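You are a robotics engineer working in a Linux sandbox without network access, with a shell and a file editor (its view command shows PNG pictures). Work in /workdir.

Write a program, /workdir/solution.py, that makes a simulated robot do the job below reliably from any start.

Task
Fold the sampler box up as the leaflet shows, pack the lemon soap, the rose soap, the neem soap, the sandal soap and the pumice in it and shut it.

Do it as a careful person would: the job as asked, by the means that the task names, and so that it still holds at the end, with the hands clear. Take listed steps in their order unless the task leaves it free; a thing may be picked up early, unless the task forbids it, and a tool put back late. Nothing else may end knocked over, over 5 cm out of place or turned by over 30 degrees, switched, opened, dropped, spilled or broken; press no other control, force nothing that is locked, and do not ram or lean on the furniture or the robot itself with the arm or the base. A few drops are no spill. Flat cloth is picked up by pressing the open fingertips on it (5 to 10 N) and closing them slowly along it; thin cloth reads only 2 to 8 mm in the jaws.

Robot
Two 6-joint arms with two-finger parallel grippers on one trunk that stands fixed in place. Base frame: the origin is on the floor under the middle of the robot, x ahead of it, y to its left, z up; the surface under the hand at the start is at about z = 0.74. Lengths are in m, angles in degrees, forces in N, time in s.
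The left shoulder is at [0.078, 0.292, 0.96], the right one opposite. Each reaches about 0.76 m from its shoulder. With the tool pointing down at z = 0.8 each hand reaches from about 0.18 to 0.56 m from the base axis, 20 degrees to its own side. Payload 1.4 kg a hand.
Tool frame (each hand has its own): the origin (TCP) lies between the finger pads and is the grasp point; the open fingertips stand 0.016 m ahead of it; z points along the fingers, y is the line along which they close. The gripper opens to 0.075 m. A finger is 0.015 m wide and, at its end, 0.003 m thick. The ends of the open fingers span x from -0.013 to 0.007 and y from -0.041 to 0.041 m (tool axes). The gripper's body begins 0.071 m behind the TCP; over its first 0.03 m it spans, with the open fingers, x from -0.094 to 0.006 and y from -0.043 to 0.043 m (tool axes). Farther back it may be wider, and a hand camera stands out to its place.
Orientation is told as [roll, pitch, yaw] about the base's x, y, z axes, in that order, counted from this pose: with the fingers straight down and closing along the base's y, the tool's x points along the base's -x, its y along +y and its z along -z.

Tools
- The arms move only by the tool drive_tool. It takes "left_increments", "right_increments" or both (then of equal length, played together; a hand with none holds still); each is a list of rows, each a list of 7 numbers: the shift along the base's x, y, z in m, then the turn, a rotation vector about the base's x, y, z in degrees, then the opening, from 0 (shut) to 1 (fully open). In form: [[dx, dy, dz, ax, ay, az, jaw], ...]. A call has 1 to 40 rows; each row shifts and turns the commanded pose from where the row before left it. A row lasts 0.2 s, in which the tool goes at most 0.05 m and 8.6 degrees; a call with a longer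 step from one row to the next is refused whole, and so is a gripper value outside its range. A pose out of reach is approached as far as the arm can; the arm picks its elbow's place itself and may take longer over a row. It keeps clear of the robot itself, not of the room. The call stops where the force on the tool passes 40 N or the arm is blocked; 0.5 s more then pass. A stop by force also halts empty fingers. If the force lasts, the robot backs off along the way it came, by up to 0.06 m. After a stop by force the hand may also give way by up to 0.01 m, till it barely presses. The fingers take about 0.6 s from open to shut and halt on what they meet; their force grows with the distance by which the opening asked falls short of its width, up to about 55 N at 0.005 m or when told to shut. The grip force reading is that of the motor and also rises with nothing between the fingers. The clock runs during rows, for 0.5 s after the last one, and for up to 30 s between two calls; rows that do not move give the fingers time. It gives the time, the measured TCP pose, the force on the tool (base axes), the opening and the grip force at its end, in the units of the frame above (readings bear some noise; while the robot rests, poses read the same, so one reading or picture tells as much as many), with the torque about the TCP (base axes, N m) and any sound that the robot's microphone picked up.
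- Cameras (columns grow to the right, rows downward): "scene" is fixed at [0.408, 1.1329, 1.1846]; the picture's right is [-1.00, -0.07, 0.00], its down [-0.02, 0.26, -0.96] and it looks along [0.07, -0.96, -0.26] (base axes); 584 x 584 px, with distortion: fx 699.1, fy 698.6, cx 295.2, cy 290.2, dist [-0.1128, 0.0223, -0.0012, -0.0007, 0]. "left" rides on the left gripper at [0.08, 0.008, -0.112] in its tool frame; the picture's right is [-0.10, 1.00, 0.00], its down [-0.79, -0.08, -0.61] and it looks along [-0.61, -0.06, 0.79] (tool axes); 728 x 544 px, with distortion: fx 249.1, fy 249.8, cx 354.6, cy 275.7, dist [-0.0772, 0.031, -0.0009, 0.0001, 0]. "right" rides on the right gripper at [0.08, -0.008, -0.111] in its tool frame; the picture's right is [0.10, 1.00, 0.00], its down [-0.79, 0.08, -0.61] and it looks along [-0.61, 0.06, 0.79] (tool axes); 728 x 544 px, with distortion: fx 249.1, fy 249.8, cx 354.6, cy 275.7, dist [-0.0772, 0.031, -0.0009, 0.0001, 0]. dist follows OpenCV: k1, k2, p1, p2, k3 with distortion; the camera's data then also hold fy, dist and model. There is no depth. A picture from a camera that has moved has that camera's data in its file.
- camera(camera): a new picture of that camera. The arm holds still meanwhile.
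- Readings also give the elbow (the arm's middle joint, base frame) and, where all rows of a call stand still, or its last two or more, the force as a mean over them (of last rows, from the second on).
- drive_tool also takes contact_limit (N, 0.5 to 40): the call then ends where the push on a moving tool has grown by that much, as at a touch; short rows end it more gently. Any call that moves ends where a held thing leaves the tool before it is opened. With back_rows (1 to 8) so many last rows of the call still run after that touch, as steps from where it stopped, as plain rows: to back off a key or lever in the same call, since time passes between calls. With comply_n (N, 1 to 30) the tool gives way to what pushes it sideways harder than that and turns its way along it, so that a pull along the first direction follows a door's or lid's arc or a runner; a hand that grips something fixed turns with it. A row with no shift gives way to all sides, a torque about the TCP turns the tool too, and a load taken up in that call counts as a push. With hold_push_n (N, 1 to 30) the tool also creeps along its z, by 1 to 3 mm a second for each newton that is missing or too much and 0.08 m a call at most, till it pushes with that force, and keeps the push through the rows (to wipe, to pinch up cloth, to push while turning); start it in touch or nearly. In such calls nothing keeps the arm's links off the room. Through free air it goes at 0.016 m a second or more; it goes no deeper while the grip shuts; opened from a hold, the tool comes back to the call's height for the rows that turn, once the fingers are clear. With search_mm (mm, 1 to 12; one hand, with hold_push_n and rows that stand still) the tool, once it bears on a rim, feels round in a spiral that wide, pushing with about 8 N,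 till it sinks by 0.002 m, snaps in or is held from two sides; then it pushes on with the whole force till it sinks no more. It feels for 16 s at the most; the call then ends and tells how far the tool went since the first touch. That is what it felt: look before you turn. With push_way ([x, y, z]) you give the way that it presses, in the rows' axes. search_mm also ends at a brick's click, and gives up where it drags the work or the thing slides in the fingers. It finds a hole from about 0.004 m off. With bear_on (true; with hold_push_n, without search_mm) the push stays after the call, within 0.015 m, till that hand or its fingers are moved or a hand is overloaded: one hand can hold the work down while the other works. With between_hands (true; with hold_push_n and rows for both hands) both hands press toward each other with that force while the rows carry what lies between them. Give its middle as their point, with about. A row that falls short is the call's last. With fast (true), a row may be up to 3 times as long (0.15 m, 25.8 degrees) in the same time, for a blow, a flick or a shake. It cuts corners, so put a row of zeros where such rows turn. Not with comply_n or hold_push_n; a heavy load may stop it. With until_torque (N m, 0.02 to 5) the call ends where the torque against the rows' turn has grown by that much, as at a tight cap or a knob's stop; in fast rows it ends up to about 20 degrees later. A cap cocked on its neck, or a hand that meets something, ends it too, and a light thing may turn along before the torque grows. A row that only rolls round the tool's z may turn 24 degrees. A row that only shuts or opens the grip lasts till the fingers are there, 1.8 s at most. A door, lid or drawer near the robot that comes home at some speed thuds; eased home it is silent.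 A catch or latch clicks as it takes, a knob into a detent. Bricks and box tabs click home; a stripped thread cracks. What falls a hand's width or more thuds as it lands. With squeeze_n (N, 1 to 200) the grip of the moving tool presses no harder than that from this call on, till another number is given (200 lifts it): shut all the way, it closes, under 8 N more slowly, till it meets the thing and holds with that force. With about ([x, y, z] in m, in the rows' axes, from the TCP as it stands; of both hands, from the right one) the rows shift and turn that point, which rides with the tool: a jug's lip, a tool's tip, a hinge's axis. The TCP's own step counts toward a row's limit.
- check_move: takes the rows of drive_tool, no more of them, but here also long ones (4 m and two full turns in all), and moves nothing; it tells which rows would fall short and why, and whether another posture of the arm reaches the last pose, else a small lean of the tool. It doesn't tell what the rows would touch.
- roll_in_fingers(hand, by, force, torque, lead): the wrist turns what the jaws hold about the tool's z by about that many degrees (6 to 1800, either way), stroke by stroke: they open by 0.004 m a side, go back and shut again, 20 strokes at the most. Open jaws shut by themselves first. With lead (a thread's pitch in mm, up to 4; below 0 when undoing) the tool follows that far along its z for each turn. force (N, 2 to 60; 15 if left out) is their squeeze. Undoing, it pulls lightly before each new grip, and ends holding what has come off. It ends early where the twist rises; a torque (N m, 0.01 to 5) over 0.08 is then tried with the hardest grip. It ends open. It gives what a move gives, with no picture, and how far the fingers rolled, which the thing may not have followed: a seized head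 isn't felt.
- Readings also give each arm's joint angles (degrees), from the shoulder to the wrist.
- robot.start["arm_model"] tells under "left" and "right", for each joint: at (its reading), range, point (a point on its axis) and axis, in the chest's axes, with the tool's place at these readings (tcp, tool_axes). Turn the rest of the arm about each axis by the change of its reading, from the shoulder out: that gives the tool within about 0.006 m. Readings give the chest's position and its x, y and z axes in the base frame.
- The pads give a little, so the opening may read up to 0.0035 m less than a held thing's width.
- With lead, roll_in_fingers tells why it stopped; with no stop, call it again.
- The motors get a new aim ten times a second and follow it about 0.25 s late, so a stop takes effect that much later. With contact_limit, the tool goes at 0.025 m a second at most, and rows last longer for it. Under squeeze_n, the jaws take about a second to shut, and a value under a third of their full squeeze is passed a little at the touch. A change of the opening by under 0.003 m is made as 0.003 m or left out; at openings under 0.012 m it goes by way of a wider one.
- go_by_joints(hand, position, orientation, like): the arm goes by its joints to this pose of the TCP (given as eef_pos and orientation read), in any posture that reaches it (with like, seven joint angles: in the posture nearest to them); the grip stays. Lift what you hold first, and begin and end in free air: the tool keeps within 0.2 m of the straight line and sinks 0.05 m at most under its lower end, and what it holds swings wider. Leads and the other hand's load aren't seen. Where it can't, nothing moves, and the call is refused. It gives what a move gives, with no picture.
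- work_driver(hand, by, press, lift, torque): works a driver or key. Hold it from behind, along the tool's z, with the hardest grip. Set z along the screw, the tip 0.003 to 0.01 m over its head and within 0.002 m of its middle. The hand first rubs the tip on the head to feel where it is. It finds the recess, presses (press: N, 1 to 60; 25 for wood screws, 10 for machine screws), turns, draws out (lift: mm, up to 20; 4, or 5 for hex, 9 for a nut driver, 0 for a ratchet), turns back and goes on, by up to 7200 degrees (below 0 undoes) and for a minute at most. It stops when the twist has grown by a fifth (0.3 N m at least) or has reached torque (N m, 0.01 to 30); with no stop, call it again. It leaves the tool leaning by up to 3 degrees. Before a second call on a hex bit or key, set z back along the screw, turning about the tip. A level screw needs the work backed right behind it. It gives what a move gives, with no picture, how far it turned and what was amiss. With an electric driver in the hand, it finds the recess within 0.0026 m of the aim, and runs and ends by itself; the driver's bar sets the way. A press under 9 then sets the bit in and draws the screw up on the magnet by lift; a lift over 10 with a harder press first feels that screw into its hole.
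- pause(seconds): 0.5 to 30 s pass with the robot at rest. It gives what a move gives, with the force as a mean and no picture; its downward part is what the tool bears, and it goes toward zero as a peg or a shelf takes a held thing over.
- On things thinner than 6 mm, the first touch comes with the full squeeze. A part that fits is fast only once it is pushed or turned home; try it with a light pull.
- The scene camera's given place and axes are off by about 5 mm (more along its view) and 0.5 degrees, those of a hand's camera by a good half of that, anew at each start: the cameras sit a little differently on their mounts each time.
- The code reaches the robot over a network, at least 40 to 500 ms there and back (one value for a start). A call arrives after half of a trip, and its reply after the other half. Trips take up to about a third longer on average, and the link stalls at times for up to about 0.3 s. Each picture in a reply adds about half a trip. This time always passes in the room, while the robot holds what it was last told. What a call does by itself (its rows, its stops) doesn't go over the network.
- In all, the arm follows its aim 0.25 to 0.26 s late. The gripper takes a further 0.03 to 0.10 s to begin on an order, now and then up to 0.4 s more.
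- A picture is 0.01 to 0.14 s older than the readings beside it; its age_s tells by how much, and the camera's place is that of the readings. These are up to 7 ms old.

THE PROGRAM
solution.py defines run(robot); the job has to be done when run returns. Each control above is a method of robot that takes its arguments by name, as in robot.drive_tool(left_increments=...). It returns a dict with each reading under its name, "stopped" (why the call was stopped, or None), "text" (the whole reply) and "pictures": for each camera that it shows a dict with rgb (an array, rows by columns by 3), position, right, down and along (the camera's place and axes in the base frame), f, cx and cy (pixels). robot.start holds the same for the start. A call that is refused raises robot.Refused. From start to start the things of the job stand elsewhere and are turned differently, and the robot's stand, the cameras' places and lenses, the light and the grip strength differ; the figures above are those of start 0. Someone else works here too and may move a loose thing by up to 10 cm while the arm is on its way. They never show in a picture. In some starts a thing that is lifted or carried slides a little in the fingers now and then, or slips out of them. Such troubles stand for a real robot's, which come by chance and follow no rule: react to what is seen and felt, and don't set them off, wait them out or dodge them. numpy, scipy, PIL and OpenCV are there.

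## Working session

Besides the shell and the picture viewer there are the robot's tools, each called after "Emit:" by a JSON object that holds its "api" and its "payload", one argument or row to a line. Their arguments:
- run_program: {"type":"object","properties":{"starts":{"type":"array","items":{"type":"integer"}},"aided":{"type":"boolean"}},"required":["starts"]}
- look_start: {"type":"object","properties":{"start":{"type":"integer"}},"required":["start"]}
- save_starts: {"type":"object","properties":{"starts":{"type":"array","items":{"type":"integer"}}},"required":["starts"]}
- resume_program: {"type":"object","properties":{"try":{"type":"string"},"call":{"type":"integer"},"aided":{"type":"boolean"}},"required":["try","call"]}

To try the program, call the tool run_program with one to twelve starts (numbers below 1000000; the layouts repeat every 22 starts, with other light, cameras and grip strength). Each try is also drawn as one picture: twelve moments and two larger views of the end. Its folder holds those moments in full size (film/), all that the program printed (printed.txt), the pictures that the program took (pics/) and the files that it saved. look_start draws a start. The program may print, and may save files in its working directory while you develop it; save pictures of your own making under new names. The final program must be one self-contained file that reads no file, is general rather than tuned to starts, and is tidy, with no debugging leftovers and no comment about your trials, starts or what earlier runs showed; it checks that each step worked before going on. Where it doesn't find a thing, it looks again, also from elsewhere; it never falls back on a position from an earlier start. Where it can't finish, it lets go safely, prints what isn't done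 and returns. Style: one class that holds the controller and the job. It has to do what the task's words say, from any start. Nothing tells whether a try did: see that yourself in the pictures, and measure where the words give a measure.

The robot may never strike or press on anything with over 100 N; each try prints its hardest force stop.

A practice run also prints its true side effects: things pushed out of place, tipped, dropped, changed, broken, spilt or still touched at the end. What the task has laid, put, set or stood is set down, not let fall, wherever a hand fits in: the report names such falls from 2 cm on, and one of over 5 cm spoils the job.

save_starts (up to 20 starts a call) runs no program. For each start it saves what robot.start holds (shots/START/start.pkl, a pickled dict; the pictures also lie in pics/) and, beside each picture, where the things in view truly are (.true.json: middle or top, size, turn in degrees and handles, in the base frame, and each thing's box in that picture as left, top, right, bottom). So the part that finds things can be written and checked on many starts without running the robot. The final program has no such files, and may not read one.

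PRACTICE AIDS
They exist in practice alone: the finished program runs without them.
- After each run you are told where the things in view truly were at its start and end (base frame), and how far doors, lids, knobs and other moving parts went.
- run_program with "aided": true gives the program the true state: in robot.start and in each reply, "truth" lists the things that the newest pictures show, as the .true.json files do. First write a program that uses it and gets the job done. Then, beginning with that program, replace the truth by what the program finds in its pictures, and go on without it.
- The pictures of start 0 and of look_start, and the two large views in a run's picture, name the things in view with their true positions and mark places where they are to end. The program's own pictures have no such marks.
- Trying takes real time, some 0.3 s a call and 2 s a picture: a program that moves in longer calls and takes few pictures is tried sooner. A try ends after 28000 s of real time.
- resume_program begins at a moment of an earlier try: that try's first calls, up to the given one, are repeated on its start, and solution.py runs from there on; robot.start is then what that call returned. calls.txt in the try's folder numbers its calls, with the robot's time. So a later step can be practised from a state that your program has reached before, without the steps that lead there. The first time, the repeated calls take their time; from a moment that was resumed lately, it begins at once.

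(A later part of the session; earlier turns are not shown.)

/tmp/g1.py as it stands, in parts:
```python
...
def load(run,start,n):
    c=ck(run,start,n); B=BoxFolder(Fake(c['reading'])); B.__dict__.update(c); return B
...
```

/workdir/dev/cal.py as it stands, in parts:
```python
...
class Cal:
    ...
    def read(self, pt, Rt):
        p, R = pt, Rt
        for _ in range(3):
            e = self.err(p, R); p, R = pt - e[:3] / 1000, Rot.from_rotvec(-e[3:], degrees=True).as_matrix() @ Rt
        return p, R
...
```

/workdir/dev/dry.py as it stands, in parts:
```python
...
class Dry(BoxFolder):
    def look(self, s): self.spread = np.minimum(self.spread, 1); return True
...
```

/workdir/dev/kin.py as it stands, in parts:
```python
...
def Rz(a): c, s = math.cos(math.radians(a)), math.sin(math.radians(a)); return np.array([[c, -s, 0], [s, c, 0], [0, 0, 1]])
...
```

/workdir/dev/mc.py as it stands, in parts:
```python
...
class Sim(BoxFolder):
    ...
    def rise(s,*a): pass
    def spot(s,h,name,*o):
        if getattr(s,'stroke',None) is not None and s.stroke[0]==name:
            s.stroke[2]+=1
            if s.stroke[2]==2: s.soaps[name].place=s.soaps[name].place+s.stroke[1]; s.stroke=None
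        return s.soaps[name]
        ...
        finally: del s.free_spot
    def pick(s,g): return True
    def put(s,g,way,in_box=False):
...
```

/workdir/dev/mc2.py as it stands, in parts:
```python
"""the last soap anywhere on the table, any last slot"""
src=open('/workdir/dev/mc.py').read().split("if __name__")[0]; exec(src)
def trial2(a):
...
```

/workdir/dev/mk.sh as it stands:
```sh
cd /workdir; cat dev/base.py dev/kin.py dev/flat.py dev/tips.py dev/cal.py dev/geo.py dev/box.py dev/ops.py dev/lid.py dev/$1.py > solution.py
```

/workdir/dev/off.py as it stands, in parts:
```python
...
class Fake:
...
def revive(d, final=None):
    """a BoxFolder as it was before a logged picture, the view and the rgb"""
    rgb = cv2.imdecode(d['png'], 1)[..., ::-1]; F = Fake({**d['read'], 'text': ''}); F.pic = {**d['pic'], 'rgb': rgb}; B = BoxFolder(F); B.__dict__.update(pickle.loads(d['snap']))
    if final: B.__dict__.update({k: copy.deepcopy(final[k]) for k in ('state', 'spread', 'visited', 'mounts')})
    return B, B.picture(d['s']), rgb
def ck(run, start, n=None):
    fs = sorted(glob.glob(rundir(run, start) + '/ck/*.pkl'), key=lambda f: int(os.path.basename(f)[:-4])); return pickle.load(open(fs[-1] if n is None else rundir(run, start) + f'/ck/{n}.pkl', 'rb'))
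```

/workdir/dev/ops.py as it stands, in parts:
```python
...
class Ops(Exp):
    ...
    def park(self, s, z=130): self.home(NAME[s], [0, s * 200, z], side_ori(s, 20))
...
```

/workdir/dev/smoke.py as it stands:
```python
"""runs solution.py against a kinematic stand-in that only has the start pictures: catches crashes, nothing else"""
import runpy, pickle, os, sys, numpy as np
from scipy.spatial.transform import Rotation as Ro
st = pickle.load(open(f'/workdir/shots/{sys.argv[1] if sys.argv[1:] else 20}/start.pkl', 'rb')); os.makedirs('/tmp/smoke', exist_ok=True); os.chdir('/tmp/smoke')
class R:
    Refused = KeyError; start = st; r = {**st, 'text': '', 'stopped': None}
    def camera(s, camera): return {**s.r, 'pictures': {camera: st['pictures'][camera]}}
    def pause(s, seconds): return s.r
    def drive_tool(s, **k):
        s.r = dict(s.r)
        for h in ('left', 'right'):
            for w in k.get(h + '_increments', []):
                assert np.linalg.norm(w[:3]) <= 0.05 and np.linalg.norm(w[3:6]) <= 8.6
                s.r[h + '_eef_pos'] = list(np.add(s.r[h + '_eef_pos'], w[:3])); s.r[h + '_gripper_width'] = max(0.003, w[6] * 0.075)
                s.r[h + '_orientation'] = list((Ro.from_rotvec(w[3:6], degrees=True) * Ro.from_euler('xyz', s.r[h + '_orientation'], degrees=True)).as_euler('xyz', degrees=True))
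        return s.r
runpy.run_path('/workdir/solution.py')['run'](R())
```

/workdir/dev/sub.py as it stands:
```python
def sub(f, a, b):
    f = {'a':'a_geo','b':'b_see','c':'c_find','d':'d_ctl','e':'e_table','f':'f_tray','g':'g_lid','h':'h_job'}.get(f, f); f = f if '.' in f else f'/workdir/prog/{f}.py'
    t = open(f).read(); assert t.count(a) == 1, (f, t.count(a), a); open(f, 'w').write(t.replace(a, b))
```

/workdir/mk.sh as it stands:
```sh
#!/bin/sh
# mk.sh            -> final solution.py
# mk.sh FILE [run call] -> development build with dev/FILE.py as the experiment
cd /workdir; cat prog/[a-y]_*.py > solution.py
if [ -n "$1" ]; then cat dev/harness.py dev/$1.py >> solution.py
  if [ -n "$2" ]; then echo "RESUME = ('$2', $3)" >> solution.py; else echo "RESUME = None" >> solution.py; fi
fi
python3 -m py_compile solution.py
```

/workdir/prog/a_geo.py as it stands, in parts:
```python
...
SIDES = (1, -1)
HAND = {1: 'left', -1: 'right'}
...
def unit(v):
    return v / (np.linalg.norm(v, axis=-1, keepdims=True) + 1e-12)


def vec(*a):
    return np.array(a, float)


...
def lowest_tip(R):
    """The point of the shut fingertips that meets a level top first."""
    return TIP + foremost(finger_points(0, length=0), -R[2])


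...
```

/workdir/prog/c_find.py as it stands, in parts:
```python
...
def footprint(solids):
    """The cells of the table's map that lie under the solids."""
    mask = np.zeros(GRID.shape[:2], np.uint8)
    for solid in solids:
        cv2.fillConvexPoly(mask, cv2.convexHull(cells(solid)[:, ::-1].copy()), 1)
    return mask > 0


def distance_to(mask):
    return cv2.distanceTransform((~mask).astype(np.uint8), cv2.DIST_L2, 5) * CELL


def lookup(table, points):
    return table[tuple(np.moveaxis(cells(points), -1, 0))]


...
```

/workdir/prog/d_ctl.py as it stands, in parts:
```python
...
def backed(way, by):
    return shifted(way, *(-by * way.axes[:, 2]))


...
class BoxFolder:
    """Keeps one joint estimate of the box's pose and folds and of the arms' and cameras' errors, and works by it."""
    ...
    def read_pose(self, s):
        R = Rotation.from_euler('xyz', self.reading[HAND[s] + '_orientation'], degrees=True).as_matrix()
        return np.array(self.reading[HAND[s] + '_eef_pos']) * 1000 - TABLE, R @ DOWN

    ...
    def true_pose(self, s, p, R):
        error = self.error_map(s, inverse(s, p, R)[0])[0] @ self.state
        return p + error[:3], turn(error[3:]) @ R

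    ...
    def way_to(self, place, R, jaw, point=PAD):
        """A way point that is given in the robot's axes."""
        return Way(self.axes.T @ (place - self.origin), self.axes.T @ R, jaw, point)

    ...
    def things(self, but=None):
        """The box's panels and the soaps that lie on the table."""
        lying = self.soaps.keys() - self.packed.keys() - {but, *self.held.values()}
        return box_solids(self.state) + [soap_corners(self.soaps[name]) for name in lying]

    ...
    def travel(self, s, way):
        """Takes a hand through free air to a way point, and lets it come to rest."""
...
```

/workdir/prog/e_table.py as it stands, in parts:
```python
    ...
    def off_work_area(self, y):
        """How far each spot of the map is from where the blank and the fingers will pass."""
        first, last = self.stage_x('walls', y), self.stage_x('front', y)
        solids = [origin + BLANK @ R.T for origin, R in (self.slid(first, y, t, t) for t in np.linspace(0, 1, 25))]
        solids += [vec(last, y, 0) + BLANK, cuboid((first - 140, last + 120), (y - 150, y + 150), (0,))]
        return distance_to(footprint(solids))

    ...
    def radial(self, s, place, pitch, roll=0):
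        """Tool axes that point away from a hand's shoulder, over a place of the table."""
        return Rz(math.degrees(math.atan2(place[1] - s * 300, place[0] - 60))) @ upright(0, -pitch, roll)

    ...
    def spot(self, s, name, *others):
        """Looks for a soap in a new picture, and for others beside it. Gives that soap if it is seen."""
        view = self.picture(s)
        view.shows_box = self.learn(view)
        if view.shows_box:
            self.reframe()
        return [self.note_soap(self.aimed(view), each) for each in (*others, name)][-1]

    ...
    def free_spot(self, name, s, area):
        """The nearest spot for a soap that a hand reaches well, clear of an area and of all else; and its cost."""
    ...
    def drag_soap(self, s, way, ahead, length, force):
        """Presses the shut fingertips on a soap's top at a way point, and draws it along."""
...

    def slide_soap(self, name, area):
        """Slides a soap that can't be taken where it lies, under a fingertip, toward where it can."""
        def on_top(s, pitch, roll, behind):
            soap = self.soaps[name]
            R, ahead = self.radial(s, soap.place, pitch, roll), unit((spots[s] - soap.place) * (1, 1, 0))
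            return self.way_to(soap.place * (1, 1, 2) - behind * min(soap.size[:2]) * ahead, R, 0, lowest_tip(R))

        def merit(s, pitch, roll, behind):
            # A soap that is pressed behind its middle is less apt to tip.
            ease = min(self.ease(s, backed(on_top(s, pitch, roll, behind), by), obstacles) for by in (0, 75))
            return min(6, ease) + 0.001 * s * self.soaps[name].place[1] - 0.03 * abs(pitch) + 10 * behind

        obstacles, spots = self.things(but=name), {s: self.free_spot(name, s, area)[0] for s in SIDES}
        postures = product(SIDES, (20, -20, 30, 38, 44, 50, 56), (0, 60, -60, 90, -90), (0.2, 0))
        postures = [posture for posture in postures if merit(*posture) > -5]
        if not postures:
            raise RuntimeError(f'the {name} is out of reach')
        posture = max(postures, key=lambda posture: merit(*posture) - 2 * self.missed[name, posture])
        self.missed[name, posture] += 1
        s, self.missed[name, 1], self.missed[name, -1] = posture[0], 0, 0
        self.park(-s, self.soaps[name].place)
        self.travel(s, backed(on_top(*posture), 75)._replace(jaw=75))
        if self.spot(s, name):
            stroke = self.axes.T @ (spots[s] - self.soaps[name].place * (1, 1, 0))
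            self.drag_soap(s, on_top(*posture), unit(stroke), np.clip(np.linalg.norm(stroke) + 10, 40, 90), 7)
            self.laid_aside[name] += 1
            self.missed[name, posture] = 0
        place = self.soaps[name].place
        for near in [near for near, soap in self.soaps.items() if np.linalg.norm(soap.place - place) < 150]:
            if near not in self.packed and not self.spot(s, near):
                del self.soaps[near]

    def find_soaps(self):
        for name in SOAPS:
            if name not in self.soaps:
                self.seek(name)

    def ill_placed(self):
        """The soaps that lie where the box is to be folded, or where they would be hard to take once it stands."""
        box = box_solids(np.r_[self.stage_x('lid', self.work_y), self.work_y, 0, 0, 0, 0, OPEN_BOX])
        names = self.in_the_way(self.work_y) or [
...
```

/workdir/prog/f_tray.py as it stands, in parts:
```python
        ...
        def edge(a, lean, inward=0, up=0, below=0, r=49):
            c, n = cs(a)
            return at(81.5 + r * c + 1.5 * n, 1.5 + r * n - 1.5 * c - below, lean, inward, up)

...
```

View /workdir/v/a.png

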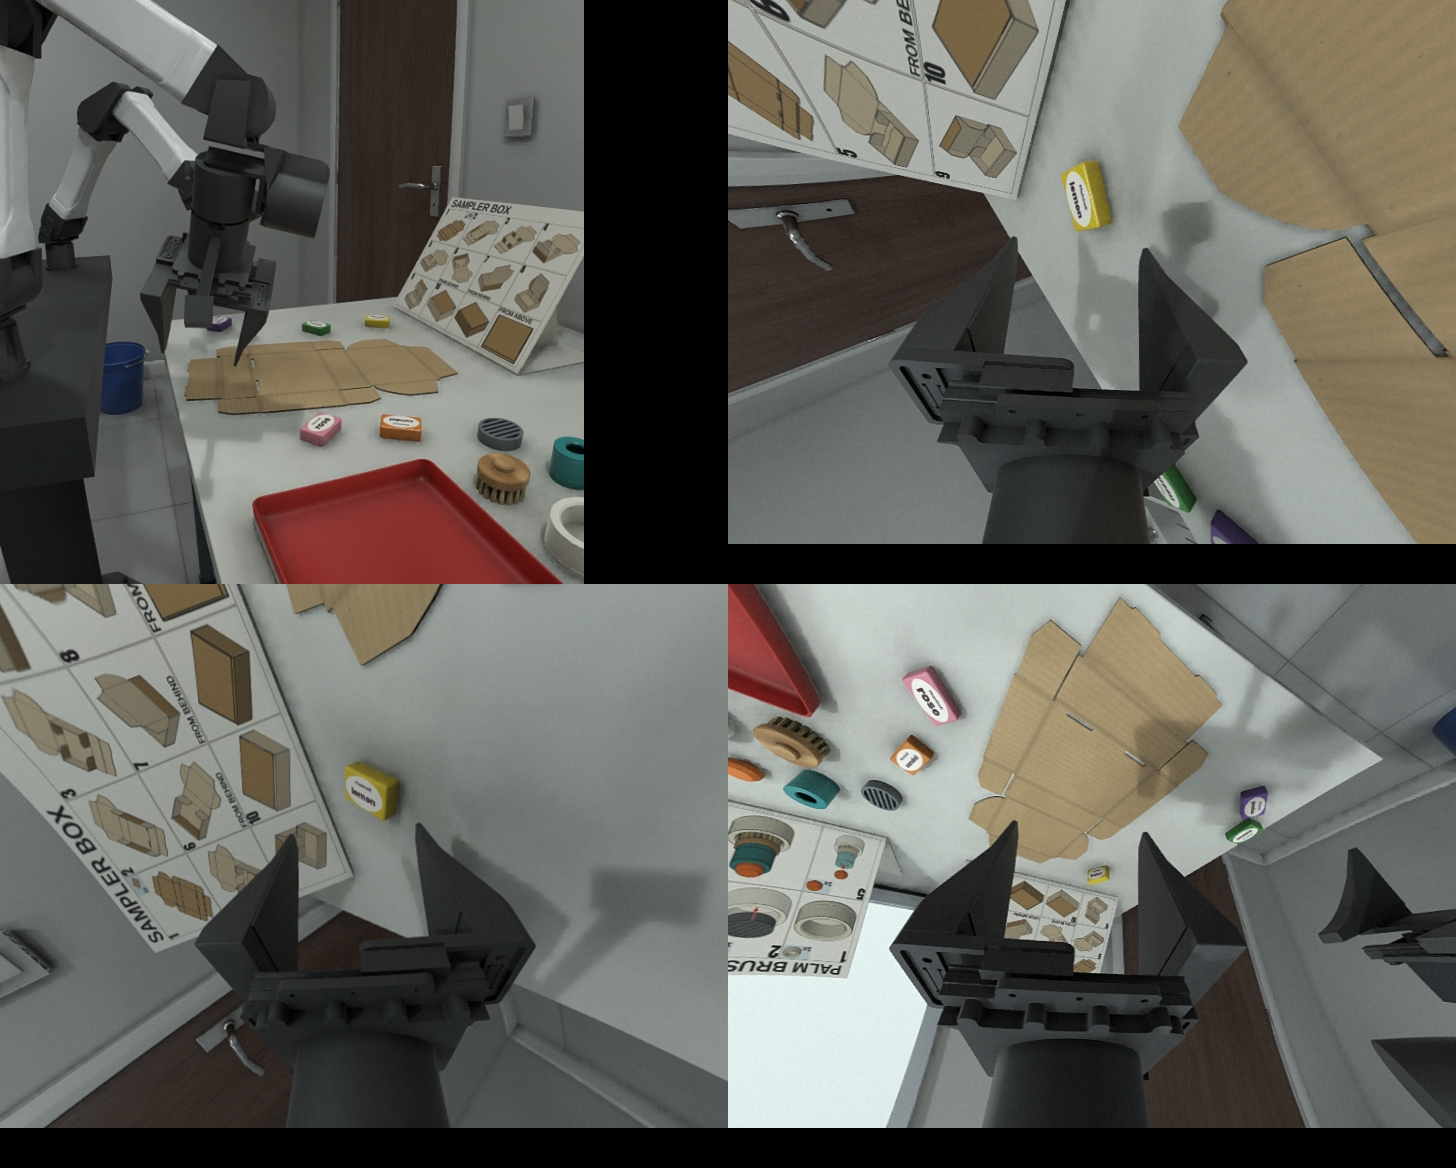

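```bash
cd /workdir && cat > /tmp/q6.py <<'E'
exec(open('/workdir/dev/off.py').read())
for f in sorted(glob.glob('/workdir/runs/*/log.txt')):
    dd=os.path.dirname(f)
    if int(os.path.basename(dd)[:3])<int(sys.argv[1]): continue
    L=open(f).read().split('\n'); ev=[]
    for l in L:
        m=re.match(r'#(\d+) t(\d+) slide_soap:(\d+)\S* SPOT (.*?) box .* true \[\s*(\S+)\s+(\S+)\s+(\S+)\]',l)
        if m: ev.append((int(m[1]),int(m[3]),m[4],vec(float(m[5]),float(m[6]),float(m[7]))))
    if not ev: continue
    first=min(e[1] for e in ev)
    for i,e in enumerate(ev):
        if e[1]!=first: continue
        nx=[g for g in ev[i+1:] if g[2]==e[2]][:1]
        if not nx or nx[0][0]-e[0]<4: continue
        d=pickle.load(open(dd+f'/lk/{e[0]:04d}.pkl','rb')); B,v,_=revive(d); s=d['s']
        p,R=B.true_pose(s,*B.read_pose(s))
        print(os.path.basename(dd),e[0],HAND[s][0],e[2][:5],e[3],'pitch %.0f'%np.degrees(np.arccos(-R[2,2])),'down in tool x %.2f y %.2f'%(-R[2,0],-R[2,1]),'moved %.0f'%np.linalg.norm(nx[0][3]-e[3]), nx[0][3][2])
E
python3 /tmp/q6.py 91; grep -n "def finger_points" -A12 prog/a_geo.py; grep -n "^TIP\|^PAD" prog/a_geo.py
```

```text
091_start14 33 l lemon [709.  11.   9.] pitch 44 down in tool x -0.00 y 0.69 moved 82 9.0
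092_start11 29 r sanda [ 220. -306.    9.] pitch 20 down in tool x -0.34 y -0.01 moved 84 9.0
092_start14 41 l lemon [709.  11.   9.] pitch 44 down in tool x 0.01 y 0.70 moved 78 9.0
093_start11 29 r sanda [ 220. -306.    9.] pitch 20 down in tool x -0.34 y -0.00 moved 84 9.0
093_start11 56 l lemon [207. 114.   9.] pitch 20 down in tool x -0.34 y 0.00 moved 0 9.0
093_start11 114 l lemon [207. 114.   9.] pitch 20 down in tool x -0.34 y 0.00 moved 0 9.0
093_start11 122 l lemon [207. 114.   9.] pitch 20 down in tool x -0.34 y -0.00 moved 0 9.0
093_start11 135 l lemon [207. 114.   9.] pitch 20 down in tool x -0.34 y -0.00 moved 17 9.0
093_start15 41 l neem  [210. 196.   9.] pitch 20 down in tool x -0.34 y 0.00 moved 68 9.0
097_start11 29 r sanda [ 220. -306.    9.] pitch 20 down in tool x -0.34 y -0.00 moved 81 9.0
097_start2 65 l neem  [218. 152.   9.] pitch 20 down in tool x -0.34 y 0.00 moved 85 9.0
097_start3 30 r sanda [ 687. -238.    9.] pitch 30 down in tool x -0.00 y -0.50 moved 94 9.0
101_start25 29 r sanda [ 687. -238.    9.] pitch 30 down in tool x 0.00 y 0.50 moved 96 9.0
106_start18 33 r sanda [ 249. -272.    9.] pitch 20 down in tool x -0.34 y 0.00 moved 38 9.0
106_start24 65 l neem  [218. 152.   9.] pitch 20 down in tool x -0.34 y 0.00 moved 83 9.0
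106_start33 29 r sanda [ 220. -306.    9.] pitch 20 down in tool x -0.34 y 0.00 moved 86 9.0
106_start47 30 r sanda [ 687. -238.    9.] pitch 38 down in tool x 0.31 y 0.53 moved 99 9.0
107_start36 41 r lemon [709.  11.   9.] pitch 44 down in tool x 0.00 y 0.69 moved 81 9.0
117_start69 29 r sanda [ 687. -238.    9.] pitch 30 down in tool x -0.00 y 0.50 moved 97 9.0
117_start80 41 r lemon [709.  11.   9.] pitch 50 down in tool x 0.38 y 0.67 moved 26 17.0
117_start84 30 r sanda [ 249. -272.    9.] pitch 20 down in tool x -0.34 y -0.00 moved 38 9.0
118_start80 41 r lemon [709.  11.   9.] pitch 50 down in tool x -0.00 y 0.77 moved 0 9.0
118_start80 49 l lemon [709.  11.   9.] pitch 50 down in tool x 0.00 y 0.76 moved 1 9.0
118_start80 57 r lemon [708.  11.   9.] pitch 50 down in tool x 0.00 y 0.77 moved 1 9.0
118_start80 64 r lemon [708.  10.   9.] pitch 50 down in tool x -0.00 y 0.77 moved 0 9.0
118_start80 71 r lemon [708.  10.   9.] pitch 50 down in tool x 0.01 y -0.77 moved 1 9.0
118_start80 403 l lemon [707.   9.   9.] pitch 50 down in tool x 0.00 y -0.77 moved 2 9.0
118_start80 410 l lemon [705.  10.   9.] pitch 51 down in tool x 0.00 y -0.77 moved 1 9.0
118_start80 417 l lemon [704.  11.   9.] pitch 50 down in tool x 0.00 y -0.77 moved 2 9.0
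118_start80 424 l lemon [702.  11.   9.] pitch 50 down in tool x 0.00 y -0.77 moved 0 9.0
118_start80 432 l lemon [702.  11.   9.] pitch 50 down in tool x -0.00 y -0.77 moved 0 9.0
118_start80 439 l lemon [702.  11.   9.] pitch 50 down in tool x -0.00 y -0.77 moved 1 9.0
118_start80 447 l lemon [701.  12.   9.] pitch 50 down in tool x -0.00 y -0.76 moved 1 9.0
118_start80 454 l lemon [700.  13.   9.] pitch 50 down in tool x -0.00 y -0.77 moved 1 9.0
118_start80 461 l lemon [699.  13.   9.] pitch 50 down in tool x -0.00 y -0.76 moved 1 9.0
118_start80 468 l lemon [698.  14.   9.] pitch 50 down in tool x 0.00 y -0.76 moved 1 9.0
118_start80 475 l lemon [697.  14.   9.] pitch 50 down in tool x 0.38 y -0.66 moved 1 9.0
118_start80 482 l lemon [696.  15.   9.] pitch 50 down in tool x 0.38 y -0.66 moved 0 9.0
118_start80 489 l lemon [696.  15.   9.] pitch 50 down in tool x 0.39 y -0.66 moved 0 9.0
118_start80 496 l lemon [696.  15.   9.] pitch 50 down in tool x 0.00 y -0.77 moved 2 9.0
118_start80 503 l lemon [694.  16.   9.] pitch 44 down in tool x 0.00 y -0.69 moved 84 9.0
119_start80 53 r lemon [696. -10.  17.] pitch 44 down in tool x 0.00 y 0.69 moved 12 9.0
119_start80 60 r lemon [691. -18.   9.] pitch 44 down in tool x -0.00 y 0.70 moved 85 9.0
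119_start80 68 r lemon [630. -77.   9.] pitch 30 down in tool x 0.50 y -0.00 moved 73 9.0
119_start80 76 r lemon [ 578. -128.    9.] pitch 20 down in tool x 0.35 y -0.00 moved 79 9.0
177:def finger_points(jaw, sides=SIDES, length=72):
178-    """Points along the edges of the fingers, from their tips."""
179-    zs = np.arange(16, 16 - length - 1, -2.0)
180-    table = np.array(FINGER[::-1])
181-    a, b, t = [np.interp(zs, table[:, 0], column) for column in table.T[1:]]
182-    return np.vstack([np.c_[x, s * (jaw / 2 + y), zs - 16] for s in sides for x in (a, b) for y in (0 * t, t)])
183-
184-
185-def foremost(points, direction):
186-    """The point that leads in a direction, evened out where several do."""
187-    along = points @ direction
188-    weight = np.exp((along - along.max()) / 0.8)
189-    return weight @ points / weight.sum()
105:TIP = vec(0, 0, 16)
106:PAD = vec(-2, 0, 16)
```

```bash
cd /workdir && python3 - <<'E'
import re
f='/workdir/prog/e_table.py'; s=open(f).read()
a=s.index('    def slide_soap'); b=s.index('    def find_soaps')
s=s[:a]+'''    def slide_soap(self, name, area):
        """Slides a soap that can't be taken where it lies, under a fingertip, toward where it can."""
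        def stroke(s):
            whole = (spots[s] - self.soaps[name].place) * (1, 1, 0)
            return unit(whole), np.clip(np.linalg.norm(whole) + 10, 40, 90)

        def on_top(s, pitch, roll):
            # Steep fingers hold the soap with their pads; flat ones have to hook over its far edge.
            soap, ahead = self.soaps[name], stroke(s)[0]
            behind = 8 + 0.5 / np.abs(ahead @ Rz(soap.yaw) / soap.size).max() if pitch > 40 else 2
            R = self.radial(s, soap.place, pitch, roll)
            return self.way_to(soap.place * (1, 1, 2) - behind * ahead, R, 0, lowest_tip(R))

        def merit(s, pitch, roll):
            ease = min(self.ease(s, backed(on_top(s, pitch, roll), by), obstacles) for by in (0, 75))
            room = lookup(others, place + np.multiply(*stroke(s)))
            return min(6, ease) + 0.001 * s * place[1] - 0.03 * abs(pitch) + 0.1 * min(0, room - 30)

        place, obstacles = self.soaps[name].place, self.things(but=name)
        spots, others = {s: self.free_spot(name, s, area)[0] for s in SIDES}, distance_to(footprint(obstacles))
        postures = [posture for posture in product(SIDES, (20, -20, 30, 38, 44, 50, 56), (0, 60, -60, 90, -90))
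                    if merit(*posture) > -8]
        if not postures:
            raise RuntimeError(f'the {name} is out of reach')
        posture = max(postures, key=lambda posture: merit(*posture) - 2 * self.missed[name, posture])
        self.missed[name, posture] += 1
        s, self.missed[name, 1], self.missed[name, -1] = posture[0], 0, 0
        self.park(-s, place)
        self.travel(s, backed(on_top(*posture), 75)._replace(jaw=75))
        if self.spot(s, name):
            ahead, length = stroke(s)
            self.drag_soap(s, on_top(*posture), self.axes.T @ ahead, length, 7)
            self.laid_aside[name] += 1
            self.look(s)
        for near in [near for near, soap in self.soaps.items() if np.linalg.norm(soap.place - place) < 150]:
            if near not in self.packed and not self.spot(s, near):
                del self.soaps[near]
        if name in self.soaps and np.linalg.norm(self.soaps[name].place - place) > 20:
            self.missed[name, posture] = 0

'''+s[b:]
open(f,'w').write(s)
E
sh mk.sh x11 && python3 dev/smoke.py | tail -1 | cut -c1-60
```

```text
Not done: make room; fold the left side up; fold the right s
```

Emit:
{"api": "run_program", "payload": {
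  "starts": [80,36,14,47],
  "aided": true
}}

```text
start 80: the program ran to its end; ended at 136 s after 68 calls; force stops 0; side effects: none; picture: runs/120_start80/film.png
truly, at the start (base frame, m): sampler box middle [0.453, -0.155, 0.741], turned -100.0 degrees; lemon soap middle [0.709, 0.011, 0.749], turned 147.0 degrees; sampler box inside top [0.454, -0.155, 0.743], turned -100.0 degrees; rose soap middle [0.427, -0.352, 0.749], turned 37.0 degrees; neem soap middle [0.569, 0.017, 0.749], turned -59.0 degrees; sandal soap middle [0.524, -0.386, 0.749], turned 147.0 degrees; pumice middle [0.384, 0.109, 0.749], turned 50.0 degrees; sampler box right front ear middle [0.345, -0.244, 0.741], turned to -0.0 degrees (shut 90.0, open 0.0); sampler box wall top middle [0.337, -0.135, 0.741], turned to -0.0 degrees (shut 90.0, open 0.0); sampler box inner wall middle [0.31, -0.13, 0.741], turned to -0.0 degrees (shut 90.0, open 0.0); sampler box right side middle [0.435, -0.259, 0.741], turned to -0.0 degrees (shut 90.0, open 0.0); sampler box front wall middle [0.365, -0.139, 0.741], turned to -0.0 degrees (shut 90.0, open 0.0); sampler box right back ear middle [0.522, -0.274, 0.741], turned to 0.0 degrees (shut 90.0, open 0.0); sampler box left front ear middle [0.382, -0.035, 0.741], turned to -0.0 degrees (shut 90.0, open 0.0); sampler box back wall middle [0.541, -0.17, 0.741], turned to -0.0 degrees (shut 90.0, open 0.0); sampler box left side middle [0.471, -0.05, 0.741], turned to -0.0 degrees (shut 90.0, open 0.0)
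truly, at the end (base frame, m): sampler box middle [0.453, -0.155, 0.741], turned -100.0 degrees; lemon soap middle [0.339, -0.326, 0.749], turned 120.0 degrees; sampler box inside top [0.454, -0.155, 0.743], turned -100.0 degrees; rose soap middle [0.427, -0.352, 0.749], turned 37.0 degrees; neem soap middle [0.439, 0.159, 0.749], turned 1.0 degrees; sandal soap middle [0.524, -0.386, 0.749], turned 147.0 degrees; pumice middle [0.384, 0.109, 0.749], turned 50.0 degrees; sampler box right front ear middle [0.345, -0.244, 0.741], turned to -0.0 degrees (shut 90.0, open 0.0); sampler box right side middle [0.435, -0.259, 0.741], turned to -0.0 degrees (shut 90.0, open 0.0); sampler box front wall middle [0.365, -0.139, 0.741], turned to -0.0 degrees (shut 90.0, open 0.0); sampler box wall top middle [0.337, -0.135, 0.741], turned to -0.0 degrees (shut 90.0, open 0.0); sampler box right back ear middle [0.522, -0.274, 0.741], turned to 0.0 degrees (shut 90.0, open 0.0); sampler box inner wall middle [0.31, -0.13, 0.741], turned to -0.0 degrees (shut 90.0, open 0.0); red tray middle [0.402, -0.58, 0.754], turned -90.0 degrees; sampler box back wall middle [0.541, -0.17, 0.741], turned to -0.0 degrees (shut 90.0, open 0.0); sampler box right lid wing middle [0.61, -0.279, 0.741], turned to 0.0 degrees (shut 90.0, open 0.0)
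truly, parts that move: sampler box right front ear turns from 90 (shut) to 0 (open) degrees: -0 at the start, -0 to -0 on the way, -0 at the end; sampler box wall top turns from 90 (shut) to 0 (open) degrees: -0 at the start, -0 to -0 on the way, -0 at the end; sampler box inner wall turns from 90 (shut) to 0 (open) degrees: -0 at the start, -0 to -0 on the way, -0 at the end; sampler box right side turns from 90 (shut) to 0 (open) degrees: -0 at the start, -0 to -0 on the way, -0 at the end; sampler box front wall turns from 90 (shut) to 0 (open) degrees: -0 at the start, -0 to -0 on the way, -0 at the end; sampler box right back ear turns from 90 (shut) to 0 (open) degrees: 0 at the start, 0 to 0 on the way, 0 at the end; sampler box left front ear turns from 90 (shut) to 0 (open) degrees: -0 at the start, -0 to -0 on the way, -0 at the end; sampler box back wall turns from 90 (shut) to 0 (open) degrees: -0 at the start, -0 to -0 on the way, -0 at the end

start 36: the program ran to its end; ended at 134 s after 69 calls; force stops 0; side effects: none; picture: runs/120_start36/film.png
truly, at the start (base frame, m): sampler box middle [0.453, -0.155, 0.741], turned -100.0 degrees; lemon soap middle [0.709, 0.011, 0.749], turned 147.0 degrees; sampler box inside top [0.454, -0.155, 0.743], turned -100.0 degrees; rose soap middle [0.427, -0.352, 0.749], turned 37.0 degrees; neem soap middle [0.569, 0.017, 0.749], turned -59.0 degrees; sandal soap middle [0.524, -0.386, 0.749], turned 147.0 degrees; pumice middle [0.384, 0.109, 0.749], turned 50.0 degrees; sampler box right front ear middle [0.345, -0.244, 0.741], turned to -0.0 degrees (shut 90.0, open 0.0); sampler box wall top middle [0.337, -0.135, 0.741], turned to -0.0 degrees (shut 90.0, open 0.0); sampler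 box inner wall middle [0.31, -0.13, 0.741], turned to -0.0 degrees (shut 90.0, open 0.0); sampler box front wall middle [0.365, -0.139, 0.741], turned to -0.0 degrees (shut 90.0, open 0.0); sampler box right side middle [0.435, -0.259, 0.741], turned to -0.0 degrees (shut 90.0, open 0.0); sampler box right back ear middle [0.522, -0.274, 0.741], turned to 0.0 degrees (shut 90.0, open 0.0); sampler box left front ear middle [0.382, -0.035, 0.741], turned to -0.0 degrees (shut 90.0, open 0.0); sampler box back wall middle [0.541, -0.17, 0.741], turned to -0.0 degrees (shut 90.0, open 0.0); sampler box left side middle [0.471, -0.05, 0.741], turned to -0.0 degrees (shut 90.0, open 0.0)
truly, at the end (base frame, m): sampler box middle [0.452, -0.156, 0.742], turned -101.0 degrees; lemon soap middle [0.341, -0.322, 0.749], turned 120.0 degrees; sampler box inside top [0.454, -0.157, 0.743], turned -101.0 degrees; rose soap middle [0.427, -0.352, 0.749], turned 37.0 degrees; neem soap middle [0.455, 0.157, 0.749], turned -1.0 degrees; sandal soap middle [0.524, -0.386, 0.749], turned 147.0 degrees; pumice middle [0.384, 0.109, 0.749], turned 50.0 degrees; sampler box right side middle [0.432, -0.261, 0.742], turned to -0.0 degrees (shut 90.0, open 0.0); sampler box front wall middle [0.364, -0.14, 0.741], turned to 0.0 degrees (shut 90.0, open 0.0); sampler box back wall middle [0.54, -0.173, 0.742], turned to -0.0 degrees (shut 90.0, open 0.0); sampler box right front ear middle [0.343, -0.244, 0.742], turned to 0.0 degrees (shut 90.0, open 0.0); sampler box wall top middle [0.337, -0.135, 0.741], turned to -0.0 degrees (shut 90.0, open 0.0); sampler box right back ear middle [0.519, -0.277, 0.742], turned to 0.0 degrees (shut 90.0, open 0.0); sampler box left side middle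 [0.472, -0.052, 0.742], turned to -0.0 degrees (shut 90.0, open 0.0); sampler box inner wall middle [0.31, -0.13, 0.741], turned to 0.0 degrees (shut 90.0, open 0.0); sampler box left front ear middle [0.383, -0.035, 0.742], turned to 0.0 degrees (shut 90.0, open 0.0)
truly, parts that move: sampler box right front ear turns from 90 (shut) to 0 (open) degrees: -0 at the start, -0 to -0 on the way, 0 at the end; sampler box wall top turns from 90 (shut) to 0 (open) degrees: -0 at the start, -0 to -0 on the way, -0 at the end; sampler box inner wall turns from 90 (shut) to 0 (open) degrees: -0 at the start, -0 to -0 on the way, 0 at the end; sampler box front wall turns from 90 (shut) to 0 (open) degrees: -0 at the start, -0 to -0 on the way, 0 at the end; sampler box right side turns from 90 (shut) to 0 (open) degrees: -0 at the start, -0 to -0 on the way, -0 at the end; sampler box right back ear turns from 90 (shut) to 0 (open) degrees: 0 at the start, 0 to 0 on the way, 0 at the end; sampler box left front ear turns from 90 (shut) to 0 (open) degrees: -0 at the start, -0 to -0 on the way, 0 at the end; sampler box back wall turns from 90 (shut) to 0 (open) degrees: -0 at the start, -0 to -0 on the way, -0 at the end
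Trouble while trying to make room: stopped in row 16 (right hand): the held thing left the tool; the commanded pose is now the measured one

start 14: the program ran to its end; ended at 98 s after 59 calls; force stops 0; side effects: none; picture: runs/120_start14/film.png
truly, at the start (base frame, m): sampler box middle [0.453, -0.155, 0.741], turned -100.0 degrees; lemon soap middle [0.709, 0.011, 0.749], turned 147.0 degrees; sampler box inside top [0.454, -0.155, 0.743], turned -100.0 degrees; rose soap middle [0.427, -0.352, 0.749], turned 37.0 degrees; neem soap middle [0.569, 0.017, 0.749], turned -59.0 degrees; sandal soap middle [0.524, -0.386, 0.749], turned 147.0 degrees; pumice middle [0.384, 0.109, 0.749], turned 50.0 degrees; sampler box left front ear middle [0.382, -0.035, 0.741], turned to -0.0 degrees (shut 90.0, open 0.0); sampler box right front ear middle [0.345, -0.244, 0.741], turned to -0.0 degrees (shut 90.0, open 0.0); sampler box left side middle [0.471, -0.05, 0.741], turned to -0.0 degrees (shut 90.0, open 0.0); sampler box inner wall middle [0.31, -0.13, 0.741], turned to -0.0 degrees (shut 90.0, open 0.0); sampler box wall top middle [0.337, -0.135, 0.741], turned to -0.0 degrees (shut 90.0, open 0.0); sampler box front wall middle [0.365, -0.139, 0.741], turned to -0.0 degrees (shut 90.0, open 0.0); sampler box right side middle [0.435, -0.259, 0.741], turned to -0.0 degrees (shut 90.0, open 0.0); sampler box left back ear middle [0.558, -0.065, 0.741], turned to 0.0 degrees (shut 90.0, open 0.0); sampler box right back ear middle [0.522, -0.274, 0.741], turned to 0.0 degrees (shut 90.0, open 0.0)
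truly, at the end (base frame, m): sampler box middle [0.453, -0.155, 0.741], turned -100.0 degrees; lemon soap middle [0.343, -0.325, 0.749], turned 121.0 degrees; sampler box inside top [0.454, -0.155, 0.743], turned -100.0 degrees; rose soap middle [0.427, -0.352, 0.749], turned 37.0 degrees; neem soap middle [0.449, 0.154, 0.749], turned 0.0 degrees; sandal soap middle [0.524, -0.386, 0.749], turned 147.0 degrees; pumice middle [0.384, 0.109, 0.749], turned 50.0 degrees; sampler box right front ear middle [0.345, -0.244, 0.741], turned to -0.0 degrees (shut 90.0, open 0.0); sampler box right side middle [0.435, -0.259, 0.741], turned to -0.0 degrees (shut 90.0, open 0.0); sampler box front wall middle [0.365, -0.139, 0.741], turned to -0.0 degrees (shut 90.0, open 0.0); sampler box wall top middle [0.337, -0.135, 0.741], turned to -0.0 degrees (shut 90.0, open 0.0); sampler box right back ear middle [0.522, -0.274, 0.741], turned to 0.0 degrees (shut 90.0, open 0.0); sampler box inner wall middle [0.31, -0.13, 0.741], turned to -0.0 degrees (shut 90.0, open 0.0); red tray middle [0.402, -0.58, 0.754], turned -90.0 degrees; sampler box back wall middle [0.541, -0.17, 0.741], turned to -0.0 degrees (shut 90.0, open 0.0); sampler box right lid wing middle [0.61, -0.279, 0.741], turned to 0.0 degrees (shut 90.0, open 0.0)
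truly, parts that move: sampler box left front ear turns from 90 (shut) to 0 (open) degrees: -0 at the start, -0 to -0 on the way, -0 at the end; sampler box right front ear turns from 90 (shut) to 0 (open) degrees: -0 at the start, -0 to -0 on the way, -0 at the end; sampler box left side turns from 90 (shut) to 0 (open) degrees: -0 at the start, -0 to -0 on the way, -0 at the end; sampler box inner wall turns from 90 (shut) to 0 (open) degrees: -0 at the start, -0 to -0 on the way, -0 at the end; sampler box wall top turns from 90 (shut) to 0 (open) degrees: -0 at the start, -0 to -0 on the way, -0 at the end; sampler box front wall turns from 90 (shut) to 0 (open) degrees: -0 at the start, -0 to -0 on the way, -0 at the end; sampler box right side turns from 90 (shut) to 0 (open) degrees: -0 at the start, -0 to -0 on the way, -0 at the end; sampler box left back ear turns from 90 (shut) to 0 (open) degrees: 0 at the start, 0 to 0 on the way, 0 at the end

start 47: the program ran to its end; ended at 60 s after 36 calls; force stops 0; side effects: none; picture: runs/120_start47/film.png
truly, at the start (base frame, m): sampler box middle [0.401, -0.044, 0.741], turned -90.0 degrees; lemon soap middle [0.463, 0.152, 0.749], turned -16.0 degrees; sampler box inside top [0.403, -0.044, 0.743], turned -90.0 degrees; rose soap middle [0.42, -0.282, 0.749], turned 156.0 degrees; neem soap middle [0.366, 0.163, 0.749], turned -94.0 degrees; sandal soap middle [0.687, -0.238, 0.749], turned 126.0 degrees; pumice middle [0.628, 0.173, 0.749], turned -98.0 degrees; sampler box right side middle [0.402, -0.15, 0.741], turned to -0.0 degrees (shut 90.0, open 0.0); sampler box right front ear middle [0.311, -0.151, 0.741], turned to -0.0 degrees (shut 90.0, open 0.0); sampler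 box right back ear middle [0.49, -0.15, 0.741], turned to 0.0 degrees (shut 90.0, open 0.0); sampler box front wall middle [0.312, -0.045, 0.741], turned to -0.0 degrees (shut 90.0, open 0.0); sampler box wall top middle [0.284, -0.045, 0.741], turned to -0.0 degrees (shut 90.0, open 0.0); sampler box back wall middle [0.49, -0.044, 0.741], turned to -0.0 degrees (shut 90.0, open 0.0); sampler box inner wall middle [0.257, -0.045, 0.741], turned to -0.0 degrees (shut 90.0, open 0.0); sampler box right lid wing middle [0.578, -0.139, 0.741], turned to 0.0 degrees (shut 90.0, open 0.0); sampler box lid middle [0.574, -0.043, 0.741], turned to -0.0 degrees (shut 90.0, open 0.0)
truly, at the end (base frame, m): sampler box middle [0.401, -0.044, 0.741], turned -90.0 degrees; lemon soap middle [0.463, 0.152, 0.749], turned -16.0 degrees; sampler box inside top [0.403, -0.044, 0.743], turned -90.0 degrees; rose soap middle [0.42, -0.282, 0.749], turned 156.0 degrees; neem soap middle [0.366, 0.163, 0.749], turned -94.0 degrees; sandal soap middle [0.594, -0.23, 0.749], turned 126.0 degrees; pumice middle [0.628, 0.173, 0.749], turned -98.0 degrees; sampler box right lid wing middle [0.578, -0.139, 0.741], turned to 0.0 degrees (shut 90.0, open 0.0); sampler box right back ear middle [0.49, -0.15, 0.741], turned to 0.0 degrees (shut 90.0, open 0.0); drain grid middle [0.635, -0.395, 0.748], turned -90.0 degrees; sampler box right side middle [0.402, -0.15, 0.741], turned to -0.0 degrees (shut 90.0, open 0.0); sampler box lid middle [0.574, -0.043, 0.741], turned to -0.0 degrees (shut 90.0, open 0.0); sampler box back wall middle [0.49, -0.044, 0.741], turned to -0.0 degrees (shut 90.0, open 0.0); sampler box left front ear middle [0.31, 0.061, 0.741], turned to -0.0 degrees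 (shut 90.0, open 0.0); sampler box lid flap middle [0.654, -0.043, 0.741], turned to 0.0 degrees (shut 90.0, open 0.0); bristle head middle [0.565, -0.475, 0.758], turned -90.0 degrees
truly, parts that move: sampler box right side turns from 90 (shut) to 0 (open) degrees: -0 at the start, -0 to -0 on the way, -0 at the end; sampler box right front ear turns from 90 (shut) to 0 (open) degrees: -0 at the start, -0 to -0 on the way, -0 at the end; sampler box right back ear turns from 90 (shut) to 0 (open) degrees: 0 at the start, 0 to 0 on the way, 0 at the end; sampler box front wall turns from 90 (shut) to 0 (open) degrees: -0 at the start, -0 to -0 on the way, -0 at the end; sampler box wall top turns from 90 (shut) to 0 (open) degrees: -0 at the start, -0 to -0 on the way, -0 at the end; sampler box back wall turns from 90 (shut) to 0 (open) degrees: -0 at the start, -0 to -0 on the way, -0 at the end; sampler box inner wall turns from 90 (shut) to 0 (open) degrees: -0 at the start, -0 to -0 on the way, -0 at the end; sampler box right lid wing turns from 90 (shut) to 0 (open) degrees: 0 at the start, 0 to 0 on the way, 0 at the end
```

```bash
cd /workdir && python3 /tmp/q6.py 120; grep -h "TROUBLE\|LOST\|EXC\|END\|!" runs/120_*/log.txt | cut -c1-200
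```

```text
120_start14 42 r lemon [654.  -3.   9.] pitch 56 down in tool x 0.00 y -0.83 moved 33 9.0
120_start36 41 r lemon [709.  11.   9.] pitch 56 down in tool x -0.00 y 0.83 moved 81 9.0
120_start36 50 l lemon [653. -48.   9.] pitch 50 down in tool x 0.00 y 0.76 moved 83 9.0
120_start47 30 r sanda [ 687. -238.    9.] pitch 38 down in tool x 0.31 y -0.53 moved 93 9.0
120_start80 41 r lemon [709.  11.   9.] pitch 56 down in tool x 0.00 y -0.83 moved 74 9.0
120_start80 50 l lemon [659. -44.   9.] pitch 56 down in tool x 0.00 y 0.83 moved 87 9.0
#59 t98 END [453,-155,-10 e-6,-5,+0.2]
#64 t126 put:4<shift_soap:14 r@-78,-188,33 w34.2 F-2,-0,0 [452,-156,-11] !stopped in row 16 (right hand): the held thing left the tool; the commanded pose is now the measured one
#64 t126 TROUBLE RuntimeError('stopped in row 16 (right hand): the held thing left the tool; the commanded pose is now the measured one') 
#69 t133 END [452,-156,-11 e-8,+4,+0.0]
#36 t59 END [401,-44,0 e-1,-10,+0.2]
#68 t136 END [453,-155,-10 e+2,-9,-0.5]
```

```bash
cd /workdir && python3 - <<'E'
f='/workdir/dev/mc.py'; s=open(f).read()
a=s.index('    def spot(s,h,name,*o):'); b=s.index('    def pick(s,g)')
s=s[:a]+'''    def spot(s,h,name,*o): return s.soaps[name]
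    def look(s,h): return True
    def drag_soap(s,h,way,ahead,length,force): s.soaps[s.sl].place=s.soaps[s.sl].place+s.axes@ahead*(length-10)
    def slide_soap(s,name,area):
        s.log.append('slide '+name[:4]); s.sl=name; BoxFolder.slide_soap(s,name,area)
'''+s[b:]
open(f,'w').write(s)
E
timeout 570 python3 dev/mc.py 0 9 2>&1 | tail -12 | cut -c1-260
```

```text
[0, 1, 2, 3, 4, 5, 6, 7, 8, 9, 10, 11, 12, 13, 14, 15, 16, 17, 18, 19, 20, 21]
Counter({5: 127, 6: 67, 7: 3, "RuntimeError('the sandal soap is out of reach')": 1}) slides 53
3 0 7 slide sand | box 356,-53 LEMO ROSE NEEM sand:r614,-250>468,-260,-90 SAND pumi:l625,163>456,196,-90 PUMI
3 4 RuntimeError('the sandal soap is out of reach') (sand to 746,-280) slide sand
4 4 7 (pumi to 649,297) | box 387,47 LEMO ROSE NEEM pumi:l649,297>468,296,-90 PUMI sand:r571,-119>448,-168,0 SAND
18 7 7 (sand to 307,-318) | box 377,-89 NEEM PUMI LEMO sand:r307,-318>356,-312,0 SAND rose:r574,-247>468,-260,-90 ROSE
```

```bash
cd /workdir && python3 - <<'E'
exec(open('/workdir/dev/sub.py').read())
sub('e','if pitch > 40 else 2','if pitch > 45 else 2')
sub('e','(20, -20, 30, 38, 44, 50, 56)','(20, -20, 30, 36, 42, 50, 56)')
E
timeout 570 python3 dev/mc.py 3 6 2>&1 | tail -5 | cut -c1-260; sh mk.sh; awk 'length>120' solution.py; cp solution.py dev/final_v4.py; python3 -m pyflakes solution.py 2>&1 | head; wc -l solution.py
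```

```text
[0, 1, 2, 3, 4, 5, 6, 7, 8, 9, 10, 11, 12, 13, 14, 15, 16, 17, 18, 19, 20, 21]
Counter({5: 39, 6: 25, "RuntimeError('the sandal soap is out of reach')": 1, 7: 1}) slides 19
3 4 RuntimeError('the sandal soap is out of reach') (sand to 746,-280) slide sand
4 4 7 (pumi to 649,297) | box 387,47 LEMO ROSE NEEM pumi:l649,297>468,296,-90 PUMI sand:r571,-119>448,-168,0 SAND
python3.13: No module named pyflakes
2102 solution.py
```

```bash
cd /workdir && cat > /tmp/q4.py <<'E'
exec(open('/workdir/dev/off.py').read())
c=ck(120,47,28) if os.path.exists('/workdir/runs/120_start47/ck/28.pkl') else ck(120,47,27); F=Fake({**c['reading']}); B=BoxFolder(F); B.__dict__.update(c)
name='sandal soap'; B.soaps[name].place=vec(746,-280,9)
print([lookup(B.clutter,vec(x,-280,0)).round() for x in range(700,800,10)])
ob=B.things(but=name); area=B.off_work_area(B.work_y); s=-1
spot=B.free_spot(name,s,area)[0]; d=unit(spot-B.soaps[name].place*(1,1,0)); print(spot,d)
for pitch in (42,50,56,60,64):
    row=[]
    for roll in (60,-60,90,-90,120,-120):
        R=B.radial(s,B.soaps[name].place,pitch,roll); e=[]
        for lead in (2,28):
            w=B.way_to(B.soaps[name].place*(1,1,2)-lead*d,R,0,lowest_tip(R)); e.append(min(B.ease(s,backed(w,by),ob) for by in (0,75)))
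        row.append('%5.1f/%5.1f'%tuple(e))
    print('   ',pitch,*row)
E
python3 /tmp/q4.py
```

```text
[np.float32(66.0), np.float32(74.0), np.float32(78.0), np.float32(84.0), np.float32(93.0), np.float32(102.0), np.float32(105.0), np.float32(97.0), np.float32(85.0), np.float32(73.0)]
[ 464. -372.    0.] [-1.  -0.3  0. ]
    42 -92.9/-156.2 -91.0/-151.7 -52.0/-113.4 -49.9/-108.7 -20.3/-79.3 -26.9/-75.7
    50 -25.3/-88.9 -24.1/-84.7   9.4/-55.6   9.4/-51.3 -20.6/-25.7 -27.2/-27.7
    56   8.5/-47.8   8.5/-43.9   5.8/-21.1   1.0/  1.1 -20.8/-20.5 -27.4/-27.9
    60   1.1/-22.9   1.1/-20.6  -0.3/ -0.3  -0.3/ -0.3 -21.0/-20.7 -27.5/-28.0
    64  -8.3/ -8.3  -8.3/ -8.3  -6.5/ -6.5  -6.5/ -6.5 -21.2/-21.0 -27.7/-28.1
```

```bash
cd /workdir && python3 - <<'E'
exec(open('/workdir/dev/sub.py').read())
sub('e','(20, -20, 30, 36, 42, 50, 56)','(20, -20, 30, 36, 42, 50, 56, 60)')
E
sh mk.sh x11 && python3 dev/smoke.py | tail -1 | cut -c1-60; timeout 500 python3 dev/mc.py 4 5 2>&1 | tail -4 | cut -c1-260; sh mk.sh; awk 'length>120' solution.py; cp solution.py dev/final_v4.py; tail -5 solution.py
```

```text
Not done: make room; fold the left side up; fold the right s
[0, 1, 2, 3, 4, 5, 6, 7, 8, 9, 10, 11, 12, 13, 14, 15, 16, 17, 18, 19, 20, 21]
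Counter({5: 16, 6: 5, 7: 1}) slides 7
4 4 7 (pumi to 649,297) | box 387,47 LEMO ROSE NEEM pumi:l649,297>468,296,-90 PUMI sand:r571,-119>448,-168,0 SAND
                self.park(s)


def run(robot):
    BoxFolder(robot).work()
```

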